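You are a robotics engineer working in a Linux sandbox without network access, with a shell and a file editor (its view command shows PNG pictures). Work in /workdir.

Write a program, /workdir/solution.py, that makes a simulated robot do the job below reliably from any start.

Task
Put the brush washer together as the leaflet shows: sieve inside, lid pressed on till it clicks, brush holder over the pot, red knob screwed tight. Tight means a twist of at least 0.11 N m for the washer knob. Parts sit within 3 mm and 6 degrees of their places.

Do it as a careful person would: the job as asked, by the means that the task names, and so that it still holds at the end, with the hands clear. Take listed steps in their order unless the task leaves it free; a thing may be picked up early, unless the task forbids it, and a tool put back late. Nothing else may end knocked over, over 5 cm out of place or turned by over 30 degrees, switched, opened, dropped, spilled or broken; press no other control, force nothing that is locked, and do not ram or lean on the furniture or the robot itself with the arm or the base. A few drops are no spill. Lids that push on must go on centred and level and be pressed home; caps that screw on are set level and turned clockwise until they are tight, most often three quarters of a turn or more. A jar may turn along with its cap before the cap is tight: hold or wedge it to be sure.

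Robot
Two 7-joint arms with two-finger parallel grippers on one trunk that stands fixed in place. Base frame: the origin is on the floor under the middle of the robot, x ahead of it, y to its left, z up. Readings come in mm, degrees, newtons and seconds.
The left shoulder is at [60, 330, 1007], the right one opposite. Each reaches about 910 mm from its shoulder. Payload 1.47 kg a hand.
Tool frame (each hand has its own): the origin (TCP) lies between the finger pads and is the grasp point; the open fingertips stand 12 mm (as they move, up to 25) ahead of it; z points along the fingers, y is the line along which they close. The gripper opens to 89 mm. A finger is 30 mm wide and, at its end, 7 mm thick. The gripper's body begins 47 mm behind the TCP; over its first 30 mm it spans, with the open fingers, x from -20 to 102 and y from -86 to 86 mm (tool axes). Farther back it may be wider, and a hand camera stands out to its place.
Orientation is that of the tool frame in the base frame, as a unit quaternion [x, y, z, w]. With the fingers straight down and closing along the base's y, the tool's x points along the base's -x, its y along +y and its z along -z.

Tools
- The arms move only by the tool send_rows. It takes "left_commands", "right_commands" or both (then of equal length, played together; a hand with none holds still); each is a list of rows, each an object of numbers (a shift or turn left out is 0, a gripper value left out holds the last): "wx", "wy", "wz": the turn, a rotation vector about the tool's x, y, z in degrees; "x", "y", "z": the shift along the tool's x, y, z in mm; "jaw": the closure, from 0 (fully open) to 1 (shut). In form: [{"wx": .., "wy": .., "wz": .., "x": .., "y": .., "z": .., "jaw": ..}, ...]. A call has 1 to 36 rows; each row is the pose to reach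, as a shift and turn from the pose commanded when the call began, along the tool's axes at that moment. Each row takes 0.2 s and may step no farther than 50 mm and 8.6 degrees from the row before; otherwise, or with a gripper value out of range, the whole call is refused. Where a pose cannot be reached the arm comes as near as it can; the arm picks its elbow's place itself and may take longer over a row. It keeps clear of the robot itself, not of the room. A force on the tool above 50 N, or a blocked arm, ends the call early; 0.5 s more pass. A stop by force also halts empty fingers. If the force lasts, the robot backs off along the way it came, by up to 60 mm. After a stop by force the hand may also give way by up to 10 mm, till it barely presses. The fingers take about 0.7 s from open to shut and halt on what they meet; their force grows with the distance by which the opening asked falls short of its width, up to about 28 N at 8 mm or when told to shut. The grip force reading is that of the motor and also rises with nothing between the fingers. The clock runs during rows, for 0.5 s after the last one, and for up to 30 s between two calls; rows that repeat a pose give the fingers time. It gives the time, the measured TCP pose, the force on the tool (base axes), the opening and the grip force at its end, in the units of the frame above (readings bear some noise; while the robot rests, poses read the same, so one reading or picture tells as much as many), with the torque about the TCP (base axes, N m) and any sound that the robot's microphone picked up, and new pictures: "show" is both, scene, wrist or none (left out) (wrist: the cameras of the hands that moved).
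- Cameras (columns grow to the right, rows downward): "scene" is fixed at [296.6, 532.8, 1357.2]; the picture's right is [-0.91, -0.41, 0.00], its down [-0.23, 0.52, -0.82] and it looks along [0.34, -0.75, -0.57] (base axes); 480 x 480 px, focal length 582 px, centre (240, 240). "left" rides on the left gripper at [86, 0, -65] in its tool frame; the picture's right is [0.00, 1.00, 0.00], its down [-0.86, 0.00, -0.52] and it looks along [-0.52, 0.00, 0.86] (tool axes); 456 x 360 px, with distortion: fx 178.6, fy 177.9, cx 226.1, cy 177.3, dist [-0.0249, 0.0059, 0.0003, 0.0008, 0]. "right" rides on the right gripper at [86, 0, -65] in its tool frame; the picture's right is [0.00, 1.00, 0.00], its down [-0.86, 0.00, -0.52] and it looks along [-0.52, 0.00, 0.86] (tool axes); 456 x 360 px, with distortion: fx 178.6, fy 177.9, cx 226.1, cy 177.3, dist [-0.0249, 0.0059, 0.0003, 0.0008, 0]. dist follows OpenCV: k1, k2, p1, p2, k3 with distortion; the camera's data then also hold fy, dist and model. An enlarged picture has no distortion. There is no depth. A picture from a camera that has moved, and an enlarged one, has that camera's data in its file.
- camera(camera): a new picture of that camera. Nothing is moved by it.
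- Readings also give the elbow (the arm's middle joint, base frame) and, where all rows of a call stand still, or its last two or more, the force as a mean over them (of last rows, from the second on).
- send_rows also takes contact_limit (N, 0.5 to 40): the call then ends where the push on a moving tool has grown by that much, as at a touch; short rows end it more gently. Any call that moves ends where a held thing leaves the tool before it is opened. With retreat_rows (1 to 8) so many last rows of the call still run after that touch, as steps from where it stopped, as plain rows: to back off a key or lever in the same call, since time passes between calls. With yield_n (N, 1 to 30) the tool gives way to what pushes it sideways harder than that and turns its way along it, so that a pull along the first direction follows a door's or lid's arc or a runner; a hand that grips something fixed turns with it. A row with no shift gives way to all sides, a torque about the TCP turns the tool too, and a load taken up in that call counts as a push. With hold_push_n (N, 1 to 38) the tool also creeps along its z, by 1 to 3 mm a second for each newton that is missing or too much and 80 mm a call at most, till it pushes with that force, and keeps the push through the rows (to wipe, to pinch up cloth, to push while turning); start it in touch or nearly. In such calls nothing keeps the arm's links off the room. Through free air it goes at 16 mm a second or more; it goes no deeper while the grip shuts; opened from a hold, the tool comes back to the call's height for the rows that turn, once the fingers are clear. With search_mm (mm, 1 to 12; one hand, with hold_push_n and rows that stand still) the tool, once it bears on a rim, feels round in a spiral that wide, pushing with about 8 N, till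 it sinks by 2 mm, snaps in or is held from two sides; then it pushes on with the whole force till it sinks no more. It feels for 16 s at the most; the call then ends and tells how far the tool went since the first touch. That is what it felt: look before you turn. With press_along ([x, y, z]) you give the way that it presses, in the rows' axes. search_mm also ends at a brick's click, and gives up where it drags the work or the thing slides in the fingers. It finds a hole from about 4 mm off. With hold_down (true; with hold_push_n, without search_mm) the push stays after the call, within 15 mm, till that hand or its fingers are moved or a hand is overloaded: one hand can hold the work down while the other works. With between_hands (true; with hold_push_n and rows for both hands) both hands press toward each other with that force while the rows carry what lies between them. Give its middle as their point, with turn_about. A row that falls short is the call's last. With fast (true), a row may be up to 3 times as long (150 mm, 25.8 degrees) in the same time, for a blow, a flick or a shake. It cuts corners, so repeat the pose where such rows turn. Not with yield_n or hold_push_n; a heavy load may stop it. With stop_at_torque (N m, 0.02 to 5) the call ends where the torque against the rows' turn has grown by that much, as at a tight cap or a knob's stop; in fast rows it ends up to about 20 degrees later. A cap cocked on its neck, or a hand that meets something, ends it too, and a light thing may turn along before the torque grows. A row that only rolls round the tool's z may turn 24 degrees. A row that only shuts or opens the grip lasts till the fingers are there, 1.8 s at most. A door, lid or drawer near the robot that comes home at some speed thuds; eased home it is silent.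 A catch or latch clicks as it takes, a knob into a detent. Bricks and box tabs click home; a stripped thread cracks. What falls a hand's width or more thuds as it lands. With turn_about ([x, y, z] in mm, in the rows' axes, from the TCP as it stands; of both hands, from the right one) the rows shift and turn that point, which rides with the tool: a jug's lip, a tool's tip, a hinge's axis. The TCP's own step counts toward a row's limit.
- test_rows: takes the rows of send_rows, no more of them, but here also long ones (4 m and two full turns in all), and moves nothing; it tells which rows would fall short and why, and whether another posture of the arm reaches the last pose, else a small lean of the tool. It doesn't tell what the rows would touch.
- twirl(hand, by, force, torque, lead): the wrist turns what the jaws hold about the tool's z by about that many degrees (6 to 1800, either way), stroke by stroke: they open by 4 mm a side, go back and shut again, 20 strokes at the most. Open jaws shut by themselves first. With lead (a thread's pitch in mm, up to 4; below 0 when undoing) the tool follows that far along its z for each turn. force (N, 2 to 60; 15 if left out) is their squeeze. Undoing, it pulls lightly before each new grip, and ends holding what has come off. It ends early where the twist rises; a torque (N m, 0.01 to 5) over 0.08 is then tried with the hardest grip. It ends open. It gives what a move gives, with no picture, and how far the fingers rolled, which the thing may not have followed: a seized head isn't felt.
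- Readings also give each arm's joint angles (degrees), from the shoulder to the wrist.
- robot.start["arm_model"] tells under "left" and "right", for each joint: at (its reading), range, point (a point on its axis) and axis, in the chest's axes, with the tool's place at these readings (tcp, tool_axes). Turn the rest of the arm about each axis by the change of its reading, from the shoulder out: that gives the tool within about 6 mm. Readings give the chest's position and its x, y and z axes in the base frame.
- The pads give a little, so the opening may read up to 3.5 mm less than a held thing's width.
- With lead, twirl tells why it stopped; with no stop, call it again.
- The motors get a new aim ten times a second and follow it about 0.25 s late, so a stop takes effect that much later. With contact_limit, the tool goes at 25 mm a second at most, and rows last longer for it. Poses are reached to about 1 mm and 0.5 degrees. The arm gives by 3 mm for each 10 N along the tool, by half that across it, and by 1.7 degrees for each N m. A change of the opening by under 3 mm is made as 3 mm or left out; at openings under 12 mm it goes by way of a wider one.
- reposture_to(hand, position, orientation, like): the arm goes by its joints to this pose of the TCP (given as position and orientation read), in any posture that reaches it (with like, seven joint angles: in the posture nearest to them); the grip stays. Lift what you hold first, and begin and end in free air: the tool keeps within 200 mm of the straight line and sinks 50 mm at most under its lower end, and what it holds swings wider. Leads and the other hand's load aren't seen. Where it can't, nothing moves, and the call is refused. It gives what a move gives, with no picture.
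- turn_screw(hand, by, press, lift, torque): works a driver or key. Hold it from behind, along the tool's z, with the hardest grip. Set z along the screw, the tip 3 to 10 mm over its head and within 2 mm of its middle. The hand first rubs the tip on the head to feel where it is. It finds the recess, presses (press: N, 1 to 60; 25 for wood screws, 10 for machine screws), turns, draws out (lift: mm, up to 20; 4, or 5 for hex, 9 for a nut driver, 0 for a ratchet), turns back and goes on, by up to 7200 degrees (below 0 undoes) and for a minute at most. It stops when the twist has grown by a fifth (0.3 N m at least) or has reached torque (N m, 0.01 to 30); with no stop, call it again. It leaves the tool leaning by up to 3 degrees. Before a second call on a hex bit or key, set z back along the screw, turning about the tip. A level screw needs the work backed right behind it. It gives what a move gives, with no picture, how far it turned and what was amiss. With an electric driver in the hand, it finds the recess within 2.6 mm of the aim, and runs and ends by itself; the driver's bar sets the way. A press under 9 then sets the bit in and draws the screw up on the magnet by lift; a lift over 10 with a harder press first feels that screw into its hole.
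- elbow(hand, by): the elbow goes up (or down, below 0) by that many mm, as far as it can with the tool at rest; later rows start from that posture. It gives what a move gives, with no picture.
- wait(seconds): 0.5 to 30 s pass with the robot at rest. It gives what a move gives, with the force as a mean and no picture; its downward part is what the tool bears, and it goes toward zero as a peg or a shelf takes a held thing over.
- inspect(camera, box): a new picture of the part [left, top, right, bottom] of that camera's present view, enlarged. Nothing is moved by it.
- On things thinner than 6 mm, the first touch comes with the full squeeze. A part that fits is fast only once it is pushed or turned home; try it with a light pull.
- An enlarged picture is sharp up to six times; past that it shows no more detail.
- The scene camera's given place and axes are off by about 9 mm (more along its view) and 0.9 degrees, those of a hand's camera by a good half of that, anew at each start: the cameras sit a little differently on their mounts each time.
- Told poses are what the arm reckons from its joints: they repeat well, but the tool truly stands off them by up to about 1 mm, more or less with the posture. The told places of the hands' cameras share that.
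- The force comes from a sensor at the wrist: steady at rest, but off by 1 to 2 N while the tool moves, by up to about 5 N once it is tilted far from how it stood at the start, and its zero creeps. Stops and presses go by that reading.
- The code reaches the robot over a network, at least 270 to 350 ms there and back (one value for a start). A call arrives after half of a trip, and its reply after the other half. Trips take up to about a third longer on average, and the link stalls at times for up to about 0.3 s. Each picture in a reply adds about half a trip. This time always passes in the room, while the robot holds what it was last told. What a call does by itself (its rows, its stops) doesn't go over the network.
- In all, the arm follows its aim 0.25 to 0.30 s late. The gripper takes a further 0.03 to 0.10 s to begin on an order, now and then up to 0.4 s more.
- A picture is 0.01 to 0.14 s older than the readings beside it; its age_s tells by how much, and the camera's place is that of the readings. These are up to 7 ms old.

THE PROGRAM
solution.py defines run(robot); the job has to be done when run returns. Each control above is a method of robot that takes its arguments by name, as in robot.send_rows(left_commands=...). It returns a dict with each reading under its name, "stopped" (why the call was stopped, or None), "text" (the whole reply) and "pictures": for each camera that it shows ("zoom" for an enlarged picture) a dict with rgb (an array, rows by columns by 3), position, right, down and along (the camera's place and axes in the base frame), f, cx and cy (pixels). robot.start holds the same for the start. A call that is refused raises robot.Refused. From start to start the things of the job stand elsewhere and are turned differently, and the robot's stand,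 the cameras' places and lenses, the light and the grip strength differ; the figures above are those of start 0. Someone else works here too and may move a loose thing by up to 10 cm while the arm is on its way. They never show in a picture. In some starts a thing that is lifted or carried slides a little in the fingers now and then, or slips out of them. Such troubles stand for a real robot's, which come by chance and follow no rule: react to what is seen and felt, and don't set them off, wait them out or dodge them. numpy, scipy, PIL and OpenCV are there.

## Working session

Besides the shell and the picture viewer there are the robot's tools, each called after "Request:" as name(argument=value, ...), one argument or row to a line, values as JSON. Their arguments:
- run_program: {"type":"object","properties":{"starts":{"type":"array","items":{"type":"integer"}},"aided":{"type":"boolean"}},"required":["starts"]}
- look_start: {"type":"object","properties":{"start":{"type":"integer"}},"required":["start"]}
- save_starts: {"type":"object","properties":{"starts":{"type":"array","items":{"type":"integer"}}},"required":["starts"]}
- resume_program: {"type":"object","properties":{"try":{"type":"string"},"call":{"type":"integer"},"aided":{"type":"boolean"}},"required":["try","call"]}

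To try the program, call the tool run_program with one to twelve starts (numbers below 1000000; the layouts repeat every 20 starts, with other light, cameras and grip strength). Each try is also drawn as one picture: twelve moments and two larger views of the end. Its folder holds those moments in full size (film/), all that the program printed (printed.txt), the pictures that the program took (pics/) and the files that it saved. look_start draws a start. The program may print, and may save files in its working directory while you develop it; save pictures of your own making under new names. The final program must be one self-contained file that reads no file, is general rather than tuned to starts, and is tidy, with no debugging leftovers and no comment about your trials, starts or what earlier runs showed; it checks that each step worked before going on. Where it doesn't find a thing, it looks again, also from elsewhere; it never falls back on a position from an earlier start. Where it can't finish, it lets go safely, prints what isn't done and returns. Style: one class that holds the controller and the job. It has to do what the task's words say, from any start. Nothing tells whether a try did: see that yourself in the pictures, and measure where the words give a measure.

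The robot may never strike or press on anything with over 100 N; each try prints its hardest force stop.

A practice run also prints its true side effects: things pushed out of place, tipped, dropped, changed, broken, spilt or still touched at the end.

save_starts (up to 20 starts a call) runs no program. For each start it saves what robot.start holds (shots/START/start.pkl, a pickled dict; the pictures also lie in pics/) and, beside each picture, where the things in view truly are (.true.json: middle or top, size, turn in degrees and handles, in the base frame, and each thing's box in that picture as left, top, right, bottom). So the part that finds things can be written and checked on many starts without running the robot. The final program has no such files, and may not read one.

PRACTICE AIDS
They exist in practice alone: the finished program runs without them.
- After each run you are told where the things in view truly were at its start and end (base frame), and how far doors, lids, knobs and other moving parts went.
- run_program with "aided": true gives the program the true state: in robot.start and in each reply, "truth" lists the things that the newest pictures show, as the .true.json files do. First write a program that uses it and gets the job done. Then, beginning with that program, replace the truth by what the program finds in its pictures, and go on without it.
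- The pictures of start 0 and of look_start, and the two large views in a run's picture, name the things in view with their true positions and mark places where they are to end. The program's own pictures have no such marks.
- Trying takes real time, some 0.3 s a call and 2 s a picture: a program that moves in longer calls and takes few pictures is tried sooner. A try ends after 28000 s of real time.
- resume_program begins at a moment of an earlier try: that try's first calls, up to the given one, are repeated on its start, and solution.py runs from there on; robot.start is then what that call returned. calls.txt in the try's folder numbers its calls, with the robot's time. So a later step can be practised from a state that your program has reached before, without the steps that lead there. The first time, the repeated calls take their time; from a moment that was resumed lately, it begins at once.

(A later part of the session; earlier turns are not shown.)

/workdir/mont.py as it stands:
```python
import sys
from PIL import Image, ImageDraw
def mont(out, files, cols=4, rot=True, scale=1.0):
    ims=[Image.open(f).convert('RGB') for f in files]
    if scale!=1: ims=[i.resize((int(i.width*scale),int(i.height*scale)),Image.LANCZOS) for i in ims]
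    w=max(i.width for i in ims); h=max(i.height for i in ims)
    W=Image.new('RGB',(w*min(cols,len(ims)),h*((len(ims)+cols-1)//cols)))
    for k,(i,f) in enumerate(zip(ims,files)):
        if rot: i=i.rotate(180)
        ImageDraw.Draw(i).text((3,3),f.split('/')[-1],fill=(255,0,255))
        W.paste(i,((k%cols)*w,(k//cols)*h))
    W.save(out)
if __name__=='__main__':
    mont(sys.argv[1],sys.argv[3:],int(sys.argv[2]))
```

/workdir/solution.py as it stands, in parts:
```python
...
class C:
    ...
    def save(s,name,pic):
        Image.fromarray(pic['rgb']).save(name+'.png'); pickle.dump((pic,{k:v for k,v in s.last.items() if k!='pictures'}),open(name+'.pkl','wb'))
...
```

View /workdir/v/a.png

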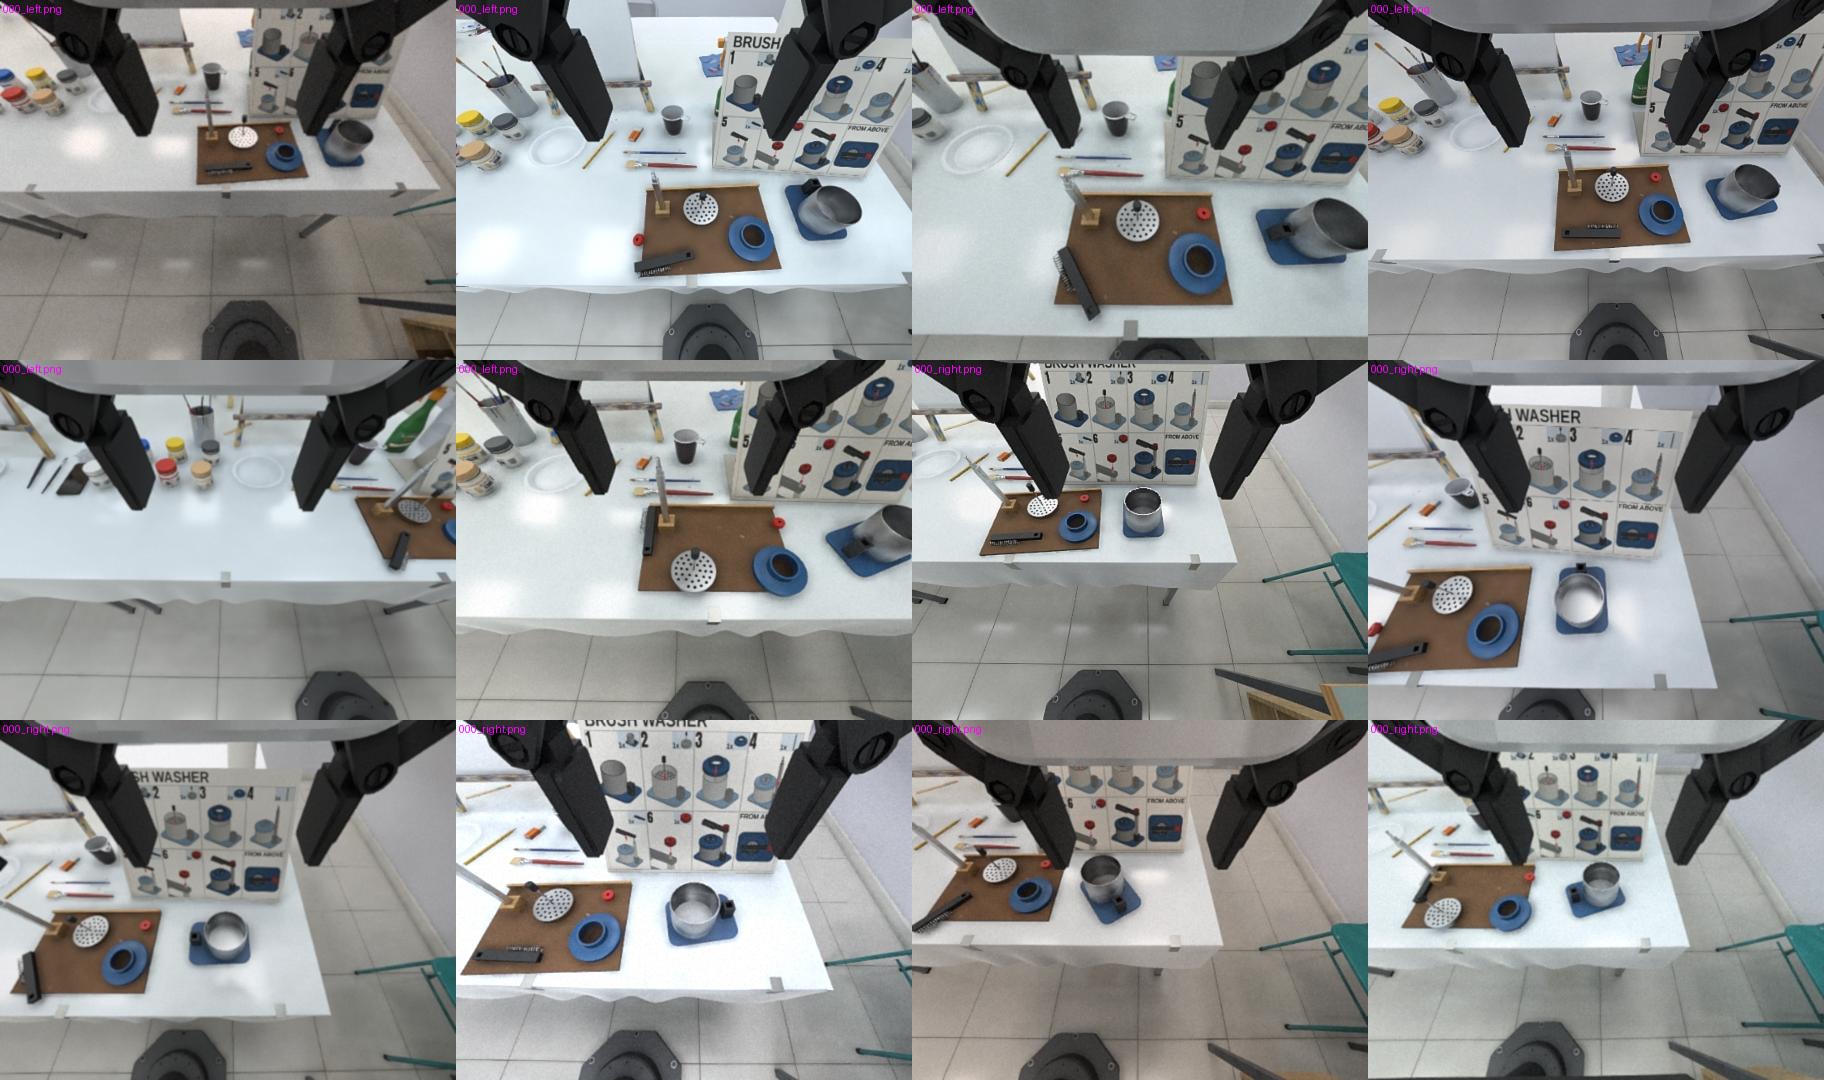

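```bash
mkdir -p /workdir/src && cd /workdir/src && cat > p0_head.py <<'EOF'
"""Assembles the brush washer: sieve, lid, post, brush holder and knob.

Poses are 4 x 4 matrices in the base frame; lengths are in mm and angles in degrees.
"""
from types import SimpleNamespace as Record

import cv2
import numpy as np
from scipy.spatial.transform import Rotation

EOF
cat > p1_geom.py <<'EOF'

def shift(x=0.0, y=0.0, z=0.0):
    pose = np.eye(4)
    pose[:3, 3] = x, y, z
    return pose


def turn(x=0.0, y=0.0, z=0.0):
    """The pose that turns by this rotation vector."""
    pose = np.eye(4)
    pose[:3, :3] = cv2.Rodrigues(np.radians([x, y, z]))[0]
    return pose


def inv(pose):
    back = np.eye(4)
    back[:3, :3] = pose[:3, :3].T
    back[:3, 3] = -pose[:3, 3] @ pose[:3, :3]
    return back


def apply(pose, points):
    return np.asarray(points, float) @ pose[:3, :3].T + pose[:3, 3]


def unit(vectors):
    return vectors / np.maximum(np.linalg.norm(vectors, axis=-1, keepdims=True), 1e-9)


def rotvec(pose):
    return Rotation.from_matrix(pose[:3, :3]).as_rotvec(degrees=True)


def nudged(pose, step):
    """The pose shifted by step[:3] and turned about its origin by step[3:], in base axes."""
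    moved = turn(*step[3:]) @ pose
    moved[:3, 3] = pose[:3, 3] + step[:3]
    return moved


def offset(start, end):
    """The step for which nudged(start, step) is end."""
    return np.r_[end[:3, 3] - start[:3, 3], rotvec(end @ inv(start))]


def swing(start, end):
    """The shortest turn from one direction to another, as a rotation vector."""
    axis = np.cross(start, end)
    return unit(axis) * np.degrees(np.arctan2(np.linalg.norm(axis), np.dot(start, end)))


def heading(pose):
    return np.degrees(np.arctan2(pose[1, 0], pose[0, 0]))


def lean(pose):
    return np.degrees(np.arccos(np.clip(pose[2, 2], -1, 1)))


def wrap(angle, period=360):
    return (angle + period / 2) % period - period / 2


UP = np.array([0.0, 0.0, 1.0])
DOWN = turn(y=180)
EOF
cat > ../exp1.py <<'EOF'
import pickle
from PIL import Image
def run(robot):
    last=dict(robot.start)
    def P(h):
        T=shift(*last[h+'_position']); T[:3,:3]=Rotation.from_quat(last[h+'_orientation']).as_matrix(); return T
    def send(h,rows,show_text=False,**kw):
        r=robot.send_rows(**{h+'_commands':rows},**kw); last.update(r)
        if show_text: print(r['text'])
        return r
    def repo(h,T,like=None):
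        kw=dict(hand=h,position=[float(x) for x in T[:3,3]],orientation=[float(x) for x in Rotation.from_matrix(T[:3,:3]).as_quat()])
        if like is not None: kw['like']=like
        try:
            r=robot.reposture_to(**kw); last.update(r); print('repo',r['time'],r[h+'_position'],r[h+'_joint angles'],r[h+'_elbow'],r['stopped'])
        except robot.Refused as e: print('refused',e)
    def shot(h,name,box):
        r=robot.inspect(camera=h,box=box); pic=r['pictures']['zoom']
        Image.fromarray(pic['rgb']).save(name+'.png'); pickle.dump((pic,{k:v for k,v in last.items() if k!='pictures'}),open(name+'.pkl','wb')); return pic
    def rel(h,pic):
        C=shift(*pic['position']); C[:3,:3]=np.c_[pic['right'],pic['down'],pic['along']]
        return np.round((inv(P(h))@C)[:3,3],2)
    repo('left',shift(450,380,900)@turn(z=90)@DOWN,[0,0,0,100,0,90,-90])
    for j in [0,0.5,0.8,1.0]:
        r=send('left',[dict(jaw=j)]); print(j,r['left_finger_gap'],r['left_grip_force'],r['time'])
        if j==0:
            shot('left','f0a',[60,190,200,300]); shot('left','f0b',[255,190,395,300]); shot('left','f0c',[90,170,366,360])
        else: shot('left',f'f{int(j*10)}',[128,180,328,340])
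    for j in [0.9,0.85,0.7,0.6,0.4,0.3,0.2,0.1,0]:
        r=send('left',[dict(jaw=j)]); print(j,r['left_finger_gap'],r['left_grip_force'],r['time'])
    repo('right',shift(450,-200,950)@turn(z=-60)@DOWN,[0,0,0,100,0,90,-90])
    for d in [0.2]*4+[-0.2]*4+[1,1,-1,-1,10,-10,0,0]:
        r=send('right',[dict(x=d)]); print('dx',d,r['right_position'],r['right_orientation'],r['right_joint angles'],r['right_force'],r['time'])
    for d in [20,-20]:
        r=send('right',[dict(z=d)],show='wrist'); print('dz',d,r['right_position'],r['pictures']['right']['position'],rel('right',r['pictures']['right']))
        r=send('right',[dict(z=0)]*3,show='wrist'); print('  ',r['right_position'],r['pictures']['right']['position'],rel('right',r['pictures']['right']))
    r=robot.test_rows(right_commands=[dict(x=-100),dict(x=-600),dict(x=0,wz=-170)]); print(r)
    r=send('right',[dict(wz=8*i) for i in range(1,30)],True)
    r=robot.wait(seconds=0.5); print(r['text'])
    r=robot.elbow(hand='right',by=-50); print(r['text'])
EOF
cat p0_head.py p1_geom.py ../exp1.py > ../solution.py
```

```text
(no output)
```

Request:
run_program(
  starts=[3],
)

```text
start 3: the program ran to its end; ended at 61 s after 45 calls; force stops 0; side effects: none; picture: runs/005_start3/film.png
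truly, at the start (base frame, mm): brush washer pot middle [487.0, -266.0, 789.0], turned -81.0 degrees; washer sieve middle [508.0, 49.0, 800.0], turned -87.0 degrees; washer post middle [506.0, 137.0, 839.0], turned -87.0 degrees; brush holder middle [404.0, 98.0, 762.0], turned 89.0 degrees; splash lid middle [440.0, -58.0, 770.0], turned -87.0 degrees; washer knob middle [535.0, -62.0, 763.0], turned -87.0 degrees; washer parts board middle [471.0, 36.0, 765.0], turned -87.0 degrees; brush washer leaflet middle [711.0, -247.0, 883.0], turned -90.0 degrees; wide 26 mm flat paintbrush middle [644.0, 130.0, 756.0], turned 87.0 degrees
truly, at the end (base frame, mm): brush washer pot middle [487.0, -266.0, 789.0], turned -81.0 degrees; washer sieve middle [508.0, 49.0, 800.0], turned -87.0 degrees; washer post middle [506.0, 137.0, 839.0], turned -87.0 degrees; brush holder middle [404.0, 98.0, 762.0], turned 89.0 degrees; splash lid middle [440.0, -58.0, 770.0], turned -87.0 degrees; washer knob middle [535.0, -62.0, 763.0], turned -87.0 degrees; brush washer leaflet middle [711.0, -247.0, 883.0], turned -90.0 degrees; pencil middle [713.0, 320.0, 753.0], turned -22.0 degrees; washer parts board middle [471.0, 36.0, 765.0], turned -87.0 degrees; plastic plate middle [720.0, 450.0, 756.0], turned -90.0 degrees; jar lid middle [660.0, 625.0, 809.0], turned -16.0 degrees; wide 26 mm flat paintbrush middle [644.0, 130.0, 756.0], turned 87.0 degrees; ochre paint jar middle [660.0, 625.0, 781.0], turned -16.0 degrees; 6 mm round paintbrush middle [693.0, 155.0, 754.0], turned 89.0 degrees; eraser middle [770.0, 220.0, 756.0], turned -20.0 degrees
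truly, parts that move: water mister trigger turns from 0 (shut) to 20 (open) degrees: -0 at the start, -0 to -0 on the way, -0 at the end
 short by 113.0 mm and 0.0 degrees; another posture of the arm reaches the last pose)', 'right hand would fall short': 'row 2, 3 (row 2: the arm is stretched; short by 113.0 mm and 0.0 degrees; another posture of the arm reaches the last pose)', 'pictures': {}}
time: 57.3
left_position: [450.0, 380.3, 900.2]
left_orientation: [0.708, -0.706, 0.0, -0.002]
left_force: [0.5, -0.2, 0.0]
left_moment: [0.04, 0.08, 0.0]
left_finger_gap: 88.8
left_grip_force: 0.0
left_joint angles: [28.7, -11.8, -35.2, 139.0, -8.8, 50.8, -90.1]
left_elbow: [59.0, 365.1, 1303.1]
right_position: [449.9, -199.7, 950.0]
right_orientation: [-0.559, 0.829, 0.001, -0.001]
right_force: [0.2, -0.3, 0.1]
right_moment: [0.05, 0.03, -0.01]
right_finger_gap: 88.8
right_grip_force: 0.1
right_joint angles: [6.0, -10.1, 11.9, 130.5, 2.4, 59.5, 128.5]
right_elbow: [58.0, -319.0, 1304.0]
right joints allow a turn about the tool's z of: [50.0, -310.0]
chest position: [-0.0, -0.1, 1007.1]
chest axes: [[1.0, 0.0, 0.0], [0.0, 1.0, 0.0], [0.0, 0.0, 1.0]]
time: 58.6
left_position: [450.0, 380.2, 900.3]
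left_orientation: [0.708, -0.706, 0.0, -0.002]
left_force: [0.3, -0.3, 0.1]
left_mean force: [0.36, -0.22, 0.05]
left_moment: [0.04, 0.05, 0.01]
left_finger_gap: 88.8
left_grip_force: 0.0
left_joint angles: [28.7, -11.8, -35.2, 139.0, -8.8, 50.8, -90.1]
left_elbow: [59.0, 365.1, 1303.1]
right_position: [450.0, -200.3, 949.7]
right_orientation: [-0.56, 0.829, 0.0, -0.001]
right_force: [0.2, -0.4, -0.1]
right_mean force: [0.06, -0.21, 0.17]
right_moment: [0.07, 0.01, -0.01]
right_finger_gap: 88.8
right_grip_force: 0.1
right_joint angles: [6.0, -10.1, 11.8, 130.5, 2.4, 59.5, 128.4]
right_elbow: [58.0, -319.0, 1304.0]
chest position: [-0.0, -0.1, 1007.1]
chest axes: [[1.0, 0.0, 0.0], [0.0, 1.0, 0.0], [0.0, 0.0, 1.0]]
time: 60.7
left_position: [450.0, 380.3, 900.2]
left_orientation: [0.708, -0.706, 0.001, -0.002]
left_force: [0.4, 0.1, 0.1]
left_moment: [-0.01, 0.06, 0.01]
left_finger_gap: 88.8
left_grip_force: 0.0
left_joint angles: [28.7, -11.9, -35.2, 139.1, -8.9, 50.8, -90.1]
left_elbow: [58.1, 365.0, 1303.0]
right_position: [450.0, -200.3, 950.1]
right_orientation: [-0.56, 0.829, 0.0, -0.001]
right_force: [0.0, -0.4, 0.6]
right_moment: [0.07, -0.02, 0.0]
right_finger_gap: 88.8
right_grip_force: 0.1
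right_joint angles: [-61.0, -34.4, 69.2, 128.4, 34.4, 69.3, 102.5]
right_elbow: [30.0, -175.0, 1259.1]
chest position: [-0.0, -0.0, 1007.1]
chest axes: [[1.0, 0.0, 0.0], [0.0, 1.0, -0.0001], [0.0, 0.0001, 1.0]]
```

```bash
cd /workdir; R=runs/005_start3; head -42 $R/printed.txt | cut -c1-420; python3 mont.py v/a.png 3 $R/f0?.png $R/f5.png $R/f8.png $R/f10.png
```

```text
repo 2.7 [450.1, 379.1, 900.2] [28.8, -11.8, -35.2, 139.0, -8.8, 50.8, -90.5] [59.0, 365.1, 1303.1] None
0 88.8 0.1 4.5
0.5 44.0 0.1 8.1
0.8 18.0 0.0 10.2
1.0 0.0 17.5 12.1
0.9 10.0 0.1 14.0
0.85 12.8 0.0 15.6
0.7 26.8 0.1 16.9
0.6 36.0 0.0 18.2
0.4 52.8 0.1 19.4
0.3 62.0 0.2 20.7
0.2 71.2 0.1 22.1
0.1 80.0 0.0 23.3
0 88.8 0.0 24.6
repo 26.8 [450.2, -199.7, 949.4] [26.2, -10.1, -7.5, 130.7, -1.4, 59.2, -100.3] [63.0, -336.1, 1305.2] None
dx 0.2 [450.0, -199.8, 949.7] [0.5, 0.866, 0.001, 0.0] [26.3, -10.1, -7.5, 130.7, -1.4, 59.2, -100.4] [-0.3, -0.2, 0.5] 27.9
dx 0.2 [450.0, -199.8, 949.7] [0.5, 0.866, 0.001, 0.0] [26.3, -10.1, -7.5, 130.7, -1.4, 59.2, -100.4] [-0.4, 0.0, 0.1] 28.9
dx 0.2 [450.0, -199.8, 949.7] [0.5, 0.866, 0.001, 0.0] [26.3, -10.1, -7.5, 130.7, -1.4, 59.2, -100.4] [-0.5, -0.2, 0.4] 30.1
dx 0.2 [449.5, -198.7, 949.9] [0.5, 0.866, 0.001, 0.0] [26.4, -10.1, -7.4, 130.7, -1.4, 59.2, -100.3] [-0.4, -0.4, 0.4] 31.2
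dx -0.2 [449.6, -198.8, 949.9] [0.5, 0.866, 0.001, 0.0] [26.3, -10.1, -7.5, 130.7, -1.4, 59.2, -100.3] [-0.4, -0.4, 0.3] 32.3
dx -0.2 [450.0, -200.0, 949.6] [0.5, 0.866, 0.001, 0.0] [26.3, -10.1, -7.5, 130.7, -1.4, 59.2, -100.4] [-0.2, -0.3, 0.3] 33.3
dx -0.2 [450.0, -199.9, 949.7] [0.5, 0.866, 0.001, 0.0] [26.3, -10.1, -7.5, 130.7, -1.4, 59.2, -100.4] [-0.5, -0.3, 0.2] 34.4
dx -0.2 [450.0, -199.9, 949.7] [0.5, 0.866, 0.001, 0.0] [26.3, -10.1, -7.5, 130.7, -1.4, 59.2, -100.4] [-0.4, -0.2, 0.1] 35.4
dx 1 [449.5, -198.8, 949.7] [0.5, 0.866, 0.001, 0.0] [26.3, -10.1, -7.4, 130.7, -1.4, 59.2, -100.3] [-0.1, -0.3, 0.8] 36.7
dx 1 [449.3, -198.0, 949.9] [0.5, 0.866, 0.001, 0.0] [26.4, -10.1, -7.4, 130.7, -1.4, 59.2, -100.1] [-0.3, -0.1, 0.4] 37.8
dx -1 [449.6, -198.9, 949.7] [0.5, 0.866, 0.001, 0.0] [26.3, -10.1, -7.5, 130.7, -1.4, 59.2, -100.3] [-0.1, -0.2, 0.7] 38.9
dx -1 [450.2, -200.0, 949.7] [0.5, 0.866, 0.001, 0.0] [26.3, -10.1, -7.5, 130.7, -1.4, 59.2, -100.4] [-0.2, -0.2, 0.6] 40.0
dx 10 [445.1, -191.7, 949.8] [0.5, 0.866, 0.001, 0.0] [26.8, -10.5, -6.7, 131.1, -1.4, 59.2, -99.1] [0.0, -0.2, 0.3] 41.1
dx -10 [450.4, -200.1, 949.8] [0.5, 0.866, 0.001, 0.0] [26.2, -10.1, -7.5, 130.7, -1.4, 59.2, -100.5] [-0.3, -0.3, 0.6] 42.1
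dx 0 [450.4, -200.0, 949.8] [0.5, 0.866, 0.001, 0.0] [26.2, -10.1, -7.5, 130.7, -1.4, 59.2, -100.5] [-0.4, 0.0, 0.5] 43.2
dx 0 [450.4, -200.0, 949.8] [0.5, 0.866, 0.001, 0.0] [26.2, -10.1, -7.5, 130.7, -1.4, 59.2, -100.5] [-0.1, -0.2, 0.5] 44.5
dz 20 [449.9, -200.1, 929.5] [ 407.1 -127.1  993.9] [ 84.68  -0.46 -64.32]
   [449.8, -200.1, 929.7] [ 406.8 -127.   994.1] [ 84.87  -0.58 -64.32]
dz -20 [450.0, -200.0, 950.5] [ 407.1 -127.  1014.6] [ 84.8   -0.43 -63.93]
   [450.0, -200.0, 950.2] [ 407.2 -126.9 1014.4] [ 84.77  -0.41 -64.12]
{'stopped': None, 'text': 'right hand would fall short: row 2, 3 (row 2: the arm is stretched; short by 113.0 mm and 0.0 degrees; another posture of the arm reaches the last pose)', 'right hand would fall short': 'row 2, 3 (row 2: the arm is stretched; short by 113.0 mm and 0.0 degrees; another posture of the arm reaches the last pose)', 'pictures': {}}
time: 57.3
left_position: [450.0, 380.3, 900.2]
left_orientation: [0.708, -0.706, 0.0, -0.002]
left_force: [0.5, -0.2, 0.0]
left_moment: [0.04, 0.08, 0.0]
left_finger_gap: 88.8
```

View /workdir/v/a.png

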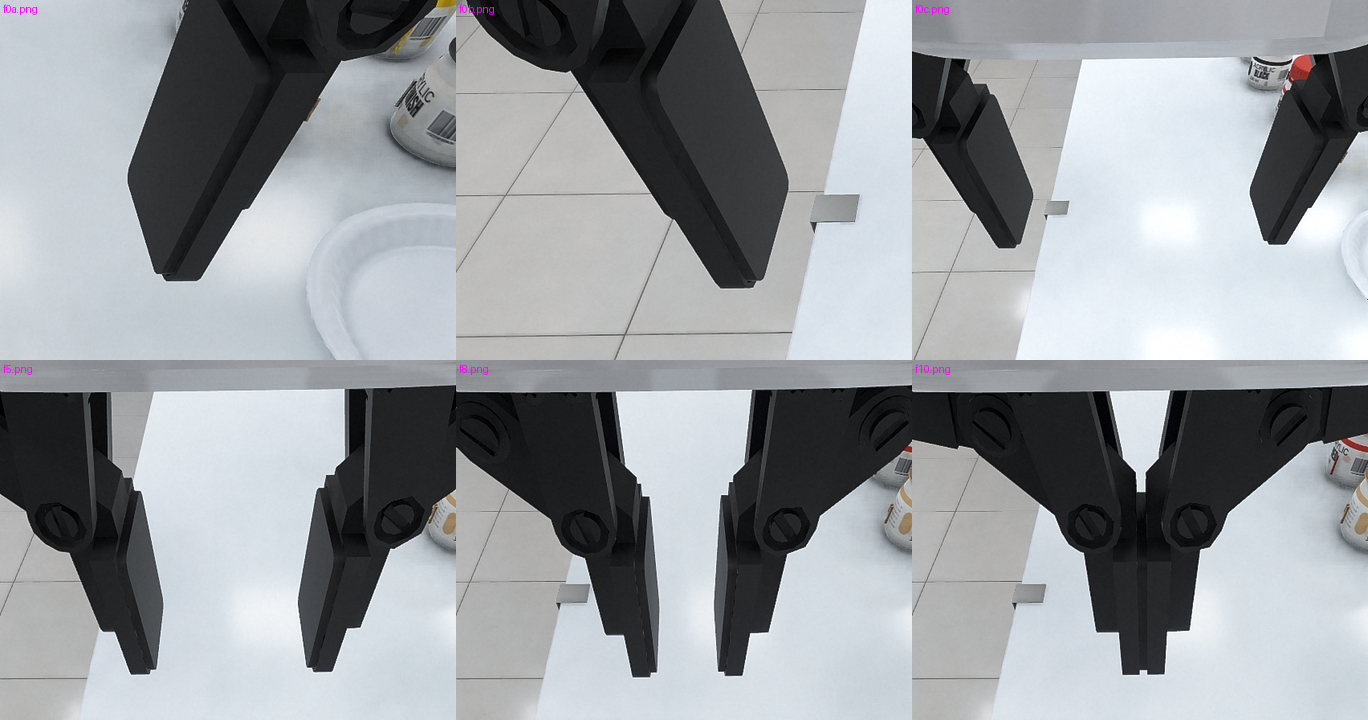

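```bash
cd /workdir/src && cat > p2_shapes.py <<'EOF'


def bar(x, y, z, corner=0.0, hollow=False, edges="tbs"):
    """An upright prism over these ranges; edges names what shows: top, bottom, sides."""
    low, high = np.array([x, y, z], float).T
    return Record(middle=(low + high) / 2, half=(high - low) / 2, corner=corner,
                  hollow=hollow, edges=edges)


def square(side, z, x=0.0, **more):
    return bar((x - side / 2, x + side / 2), (-side / 2, side / 2), z, **more)


def disc(radius, z, x=0.0, y=0.0, **more):
    return bar((x - radius, x + radius), (y - radius, y + radius), z, corner=radius, **more)


def outline(prism, spacing):
    """Points round a prism at its middle height, and the outline's directions there."""
    core = prism.half[:2] - prism.corner
    points, ways = [], []
    for quarter in range(4):
        frame = turn(z=90 * quarter)[:3, :3]
        out, along = core[quarter % 2], core[1 - quarter % 2]
        count = int(np.ceil(2 * along / spacing - 1e-6))
        span = max(along - 0.6, 0.0)
        for at in (np.arange(count) + 0.5) / max(count, 1) * 2 - 1:
            points.append(frame @ (out + prism.corner, at * span, 0))
            ways.append(frame[:, 1])
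        count = int(np.ceil(prism.corner * np.pi / 2 / spacing)) if prism.corner > 1.5 else 0
        for at in (np.arange(count) + 0.5) / max(count, 1) * np.pi / 2:
            cos, sin = np.cos(at), np.sin(at)
            points.append(frame @ (out + prism.corner * cos, along + prism.corner * sin, 0))
            ways.append(frame @ (-sin, cos, 0))
    return np.array(points) + prism.middle, np.array(ways)


def shape(*prisms):
    """A rigid shape, with points on its level edges and a cloud of points on its skin."""
    points, ways, cloud = [np.zeros((0, 3))], [np.zeros((0, 3))], []
    for prism in prisms:
        ring, along = outline(prism, np.clip(prism.half[:2].sum() / 18, 1.2, 8))
        for edge, side in ("t", 1), ("b", -1):
            if edge in prism.edges:
                points.append(ring + side * prism.half[2] * UP)
                ways.append(along)
        if not prism.hollow:
            ring = outline(prism, 9)[0]
            for height in np.linspace(-1, 1, 2 + int(prism.half[2] / 5)):
                cloud.append(ring + height * prism.half[2] * UP)
    return Record(prisms=prisms, points=np.vstack(points), ways=np.vstack(ways),
                  cloud=np.vstack(cloud),
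                  middles=np.array([p.middle for p in prisms]),
                  cores=np.array([p.half - (p.corner, p.corner, 0) for p in prisms]),
                  corners=np.array([p.corner for p in prisms]),
                  hollow=np.array([p.hollow for p in prisms]))


def distance(form, points):
    """The signed distance of points from a shape, in the shape's frame."""
    beyond = np.abs(points[..., None, :] - form.middles) - form.cores
    x, y, z = beyond[..., 0], beyond[..., 1], beyond[..., 2]
    flat = (np.hypot(np.maximum(x, 0), np.maximum(y, 0)) + np.minimum(np.maximum(x, y), 0)
            - form.corners)
    each = np.hypot(np.maximum(flat, 0), np.maximum(z, 0)) + np.minimum(np.maximum(flat, z), 0)
    solid = each[..., ~form.hollow].min(-1)
    if not form.hollow.any():
        return solid
    bore = np.maximum(flat, z - 2)[..., form.hollow].min(-1)
    return np.maximum(solid, -bore)


def edges(form, eye):
    """Points and directions of a shape's level edges and of its sides as seen from eye."""
    points, ways = [form.points], [form.ways]
    for prism in form.prisms:
        if "s" not in prism.edges:
            continue
        count = int(np.clip(prism.half[2] / 0.8, 3, 30))
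        heights = ((np.arange(count) + 0.5) / count * 2 - 1) * (prism.half[2] - 0.6)
        signs = np.array([[1, 1], [1, -1], [-1, 1], [-1, -1]])
        pivots = prism.middle[:2] + signs * (prism.half[:2] - prism.corner)
        rays = pivots - eye[:2]
        ranges = np.linalg.norm(rays, axis=1)
        if np.all(np.abs(eye[:2] - prism.middle[:2]) < prism.half[:2] + 2):
            continue
        ahead = np.arctan2(*(prism.middle[:2] - eye[:2])[::-1])
        bearings = (np.arctan2(rays[:, 1], rays[:, 0]) - ahead + np.pi) % (2 * np.pi) - np.pi
        for side in 1, -1:
            grazing = bearings + side * np.arcsin(np.minimum(prism.corner / ranges, 1))
            outer = np.argmax(side * grazing)
            angle = ahead + grazing[outer]
            foot = pivots[outer] + side * prism.corner * np.array([-np.sin(angle), np.cos(angle)])
            points.append(np.c_[np.tile(foot, (count, 1)), prism.middle[2] + heights])
            ways.append(np.tile(UP, (count, 1)))
    return np.vstack(points), np.vstack(ways)


def unhidden(points, eye, bodies):
    """Which points no body hides from eye; bodies are pairs of a shape and its pose."""
    rays = unit(eye - points)
    ranges = np.linalg.norm(eye - points, axis=1) - 25
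    free = np.ones(len(points), bool)
    for form, pose in bodies:
        starts, ways = apply(inv(pose), points), rays @ pose[:3, :3]
        gone = np.full(len(points), 0.4)
        going = np.flatnonzero(free)
        while len(going):
            gap = distance(form, starts[going] + gone[going, None] * ways[going])
            free[going[gap < -0.1]] = False
            gone[going] += np.maximum(gap, 0.5 + 0.06 * gone[going])
            going = going[free[going] & (gone[going] < ranges[going])]
    return free
EOF
cat > c1_arm.py <<'EOF'
    # ---- arms ----

    def call(self, control, **arguments):
        """Uses one of the robot's controls and keeps its readings."""
        reply = getattr(self.robot, control)(**arguments)
        self.readings.update(reply)
        return reply

    def tool(self, hand):
        pose = shift(*self.readings[hand + "_position"])
        pose[:3, :3] = Rotation.from_quat(self.readings[hand + "_orientation"]).as_matrix()
        return pose

    def gap(self, hand):
        return self.readings[hand + "_finger_gap"]

    def forward(self, hand, joints):
        """Tool positions, tool axes, Jacobians and elbow places for rows of joint angles."""
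        arm = self.robot.start["arm_model"][hand]
        axes, origin = np.tile(self.chest[:3, :3], (len(joints), 1, 1)), self.chest[:3, 3]
        pivots, spins = [], []
        for point, axis, angles in zip(arm["point"], arm["axis"], (joints - arm["at"]).T):
            pivots.append(axes @ point + origin)
            spins.append(axes @ axis)
            axes = axes @ Rotation.from_rotvec(np.outer(angles, axis), degrees=True).as_matrix()
            origin = pivots[-1] - axes @ point
        places = axes @ arm["tcp"] + origin
        pivots, spins = np.stack(pivots, 1), np.stack(spins, 1)
        sweeps = np.radians(np.cross(spins, places[:, None] - pivots))
        jacobians = np.concatenate([sweeps, 4 * spins], axis=2).transpose(0, 2, 1)
        return places, axes @ np.transpose(arm["tool_axes"]), jacobians, pivots[:, 3]

    def postures(self, hand, poses):
        """Elbow-up joint angles for tool poses, and the degrees left to the nearest limit."""
        poses = np.reshape(poses, (-1, 4, 4))
        joints = np.tile([0.0, -5, 0, 105, 0, 75, 0], (len(poses), 1))
        first = self.robot.start["arm_model"][hand]
        rays = poses[:, :3, 3] - 200 * poses[:, :3, 2] - apply(self.chest, first["point"][0])
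        joints[:, 0] = np.degrees(np.arctan2(rays[:, 1], rays[:, 0])) * first["axis"][0][2]
        axes = self.forward(hand, joints)[1]
        roll = axes.transpose(0, 2, 1) @ poses[:, :3, :3]
        joints[:, 6] = self.roll_sense(hand) * np.degrees(
            np.arctan2(roll[:, 1, 0] - roll[:, 0, 1], roll[:, 0, 0] + roll[:, 1, 1]))
        for count in range(30):
            places, axes, jacobians, _ = self.forward(hand, joints)
            twists = Rotation.from_matrix(poses[:, :3, :3] @ axes.transpose(0, 2, 1))
            errors = np.c_[poses[:, :3, 3] - places, 4 * twists.as_rotvec(degrees=True)]
            drift = -joints * [0, 0, 0.3 * (count < 22), 0, 0, 0, 0]
            squares = jacobians @ jacobians.transpose(0, 2, 1) + 0.05 * np.eye(6)
            wanted = errors[..., None] - jacobians @ drift[..., None]
            steps = drift + (jacobians.transpose(0, 2, 1) @ np.linalg.solve(squares, wanted))[..., 0]
            joints += steps * np.minimum(1, 20 / (np.abs(steps).max(1, keepdims=True) + 1e-9))
        joints[:, 6] = wrap(joints[:, 6])
        low, high = np.array(first["range"], float).T
        low[3] = STRAIGHTEST_ELBOW
        spare = np.minimum(joints - low, high - joints).min(1)
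        return joints, np.where(np.linalg.norm(errors, axis=1) < 1, spare, -100.0)

    def roll_sense(self, hand):
        arm = self.robot.start["arm_model"][hand]
        return np.sign(np.dot(arm["axis"][6], arm["tool_axes"][2]))

    def path(self, hand, start, goal, wind=None):
        """Poses along a straight line, rolling the way round that the wrist allows."""
        tip = swing(start[:3, 2], goal[:3, 2])
        roll = heading(inv(turn(*tip) @ start) @ goal)
        if wind is not None:
            needed = self.roll_sense(hand) * (self.postures(hand, goal)[0][0, 6] - wind)
            roll += 360 * round((needed - roll) / 360)
        way = goal[:3, 3] - start[:3, 3]
        count = max(np.linalg.norm(way) / ROW_MM, np.hypot(np.linalg.norm(tip), roll) / ROW_DEGREES)
        count = int(np.ceil(max(count, 1)))
        return [nudged(start, np.r_[way, tip] * part) @ turn(z=roll * part)
                for part in np.arange(1, count + 1) / count]

    def follow(self, hand, poses, jaw=None, **limits):
        """Sends the tool through poses; gives the last reply."""
        for first in range(0, len(poses), 21):
            batch = poses[first:first + 21]
            rows = []
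            for pose in batch:
                step = inv(self.aim[hand]) @ pose
                row = dict(zip(("x", "y", "z", "wx", "wy", "wz"), np.r_[step[:3, 3], rotvec(step)].tolist()))
                rows.append(row if jaw is None else dict(row, jaw=jaw))
            reply = self.call("send_rows", **{hand + "_commands": rows}, **limits)
            miss = offset(self.tool(hand), batch[-1])
            strayed = np.linalg.norm(miss[:3]) > 2.5 or np.linalg.norm(miss[3:]) > 1.5
            self.aim[hand] = self.tool(hand) if reply["stopped"] or strayed else batch[-1]
            if reply["stopped"]:
                break
        return reply

    def move(self, hand, goal, **more):
        wind = self.readings[hand + "_joint angles"][6]
        return self.follow(hand, self.path(hand, self.aim[hand], goal, wind), **more)

    def open_to(self, hand, gap):
        return self.follow(hand, [self.aim[hand]], jaw=float(np.clip(1 - gap / 89, 0, 1)))

EOF
cat > ../exp2.py <<'EOF'
import pickle
from PIL import Image
STRAIGHTEST_ELBOW=35; ROW_MM=40; ROW_DEGREES=8
CAM=shift(86,0,-65)@turn(z=90)@turn(x=-31.1)
class W(Washer):
    def __init__(s,robot):
        s.robot=robot; s.readings=dict(robot.start); s.chest=shift(*robot.start['chest position']); s.chest[:3,:3]=np.transpose(robot.start['chest axes'])
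        s.aim={h:s.tool(h) for h in ('left','right')}; s.n=0; s.data=[]
    def shot(s,h,pts,tag):
        C=s.tool(h)@CAM; L=apply(inv(C),pts); uv=L[:,:2]/L[:,2:]*178.6+[226,177]
        lo=np.clip(uv.min(0)-8,0,[455,359]); hi=np.clip(uv.max(0)+8,1,[456,360])
        try: pic=s.robot.inspect(camera=h,box=[int(lo[0]),int(lo[1]),int(hi[0]),int(hi[1])])['pictures']['zoom']
        except s.robot.Refused as e: print('refused',tag,e); return
        s.data.append(dict(hand=h,tag=tag,pic=pic,tool=s.tool(h),gap=s.gap(h),joints=s.readings[h+'_joint angles']))
def run(robot):
    w=W(robot)
    T={t['name'].split()[-1]:t for t in robot.start['truth']}
    def bb(n):
        t=T[n]; P=shift(*t['centre'])@turn(z=t['yaw']); return apply(P,np.array([[a,b,c] for a in(-.5,.5) for b in(-.5,.5) for c in(-.5,.5)])*t['size'])
    def view(h,c,yaw,height,out,tilt=0):
        C=shift(*c[:2],0)@turn(z=yaw)@shift(-out,0,height)@turn(y=-tilt)@DOWN@turn(z=90)@turn(x=-31.1)
        G=C@inv(CAM); q,sp=w.postures(h,G)
        if sp[0]<3: print('skip',h,yaw,sp); return False
        r=w.move(h,G); print(h,yaw,np.round(offset(w.tool(h),G),1),np.round(q[0]),r[h+'_joint angles'],r['stopped']); return True
    def fingers(h):
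        for g in (89,60,30,12):
            w.open_to(h,g); w.shot(h,[apply(w.tool(h),[x,y,z]) for x in(-15,15) for y in(-g/2-14,g/2+14) for z in(-25,25)],'fingers')
        w.open_to(h,89)
    w.move('left',shift(350,450,1050)@turn(z=60)@DOWN)
    c=np.array(T['pot']['centre'])
    w.move('right',shift(c[0],c[1],1000)@turn(z=-20)@DOWN)
    for yaw,hh,out,tilt in [(-15,1010,120,0),(-60,1000,40,0),(-100,1020,150,15),(-150,1010,60,0),(-190,1020,70,-10),(-240,1000,130,0),(-290,1000,50,0),(-320,1000,190,20)]:
        if view('right',c,yaw,hh,out,tilt):
            w.shot('right',bb('pot'),'pot')
            P=shift(c[0],c[1],750)@turn(z=T['pot']['yaw']); w.shot('right',apply(P,[[x,y,z] for x in(35,65) for y in(-15,15) for z in(10,50)]),'pot')
    for yaw,hh,out,tilt in [(-290,960,110,0),(-200,980,60,0),(-90,1020,100,0),(-20,930,130,10)]:
        w.move('right',shift(0,0,max(0,960-w.aim['right'][2,3]))@w.aim['right'])
        if view('right',T['lid']['centre'],yaw,hh+30,out,tilt):
            w.shot('right',bb('lid'),'lid'); w.shot('right',bb('knob'),'knob')
    w.move('right',shift(430,-380,950)@turn(z=-90)@DOWN); fingers('right')
    w.move('right',shift(350,-450,1050)@turn(z=-60)@DOWN)
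    w.move('left',shift(450,350,950)@turn(z=90)@DOWN); fingers('left')
    w.move('left',shift(450,350,1000)@turn(z=90)@DOWN)
    c=np.array(T['post']['centre'])
    for yaw,hh,out,tilt in [(0,1040,150,0),(50,1040,130,0),(100,1050,120,0),(180,1050,90,0),(250,1040,120,0),(290,1020,190,20)]:
        if view('left',c,yaw,hh,out,tilt):
            w.shot('left',bb('post'),'post'); w.shot('left',apply(shift(c[0],c[1],0),[[x,y,z] for x in(-9,9) for y in(-9,9) for z in(885,925)]),'post')
            for n in ('sieve','holder','board'): w.shot('left',bb(n),n)
    pickle.dump((w.data,T),open('data.pkl','wb'))
EOF
(cat p0_head.py p1_geom.py; echo "class Washer:"; cat c1_arm.py ../exp2.py) > ../solution.py; python3 -c "
import numpy as np,sys
sys.path.insert(0,'..')
from solution import *
print(np.round(CAM,2))
import pickle,time
d=pickle.load(open('../shots/3/start.pkl','rb'))
w=W(Record(start=d))
for h in ('left','right'):
    print(w.forward(h,np.array([d[h+'_joint angles']]))[0],d[h+'_position'])
    t=time.time();print(*w.postures(h,[w.tool(h),shift(680,220,900)@turn(z=90)@DOWN,shift(680,220,900)@turn(z=0,y=-45)@DOWN]),time.time()-t)
"
```

```text
[[  0.    -0.86  -0.52  86.  ]
 [  1.     0.     0.     0.  ]
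 [  0.    -0.52   0.86 -65.  ]
 [  0.     0.     0.     1.  ]]
[[ 382.76565974   82.30291698 1076.99937827]] [382.7, 82.4, 1076.6]
[[ 3.74778083e+01 -1.40069737e+01 -4.93115634e-04  1.13617678e+02
   1.60327801e-03  8.03970496e+01 -1.42632319e+02]
 [ 1.00389056e+01  3.46560652e+01 -1.49588619e-04  7.98416765e+01
   4.85029575e-03  6.55074417e+01 -7.99571775e+01]
 [ 3.99048574e+01  2.35936615e+01 -3.76039068e+01  1.22136170e+02
  -4.64407161e+01 -9.26191511e+00 -1.20616427e+02]] [32.36768135 44.84167652 54.38357313] 0.007991790771484375
[[ 398.14317368 -235.88579658 1043.21236809]] [398.0, -235.5, 1043.0]
[[ 1.57134851e+01 -2.49277875e+01  1.76982943e-03  1.28509469e+02
  -1.13969688e-01  7.64571343e+01 -1.64157091e+02]
 [ 4.16118618e+01  6.49783452e+01 -6.90216319e-02  3.14874534e+01
   6.92458357e-02  7.75872967e+01  1.31554008e+02]
 [ 4.85329587e+01  6.73740008e+01 -6.92785740e-01  3.79367169e+01
  -4.26810636e+01  5.00405480e+01 -1.10555428e+02]] [  10.84290938 -100.            2.93671687] 0.007279634475708008
```

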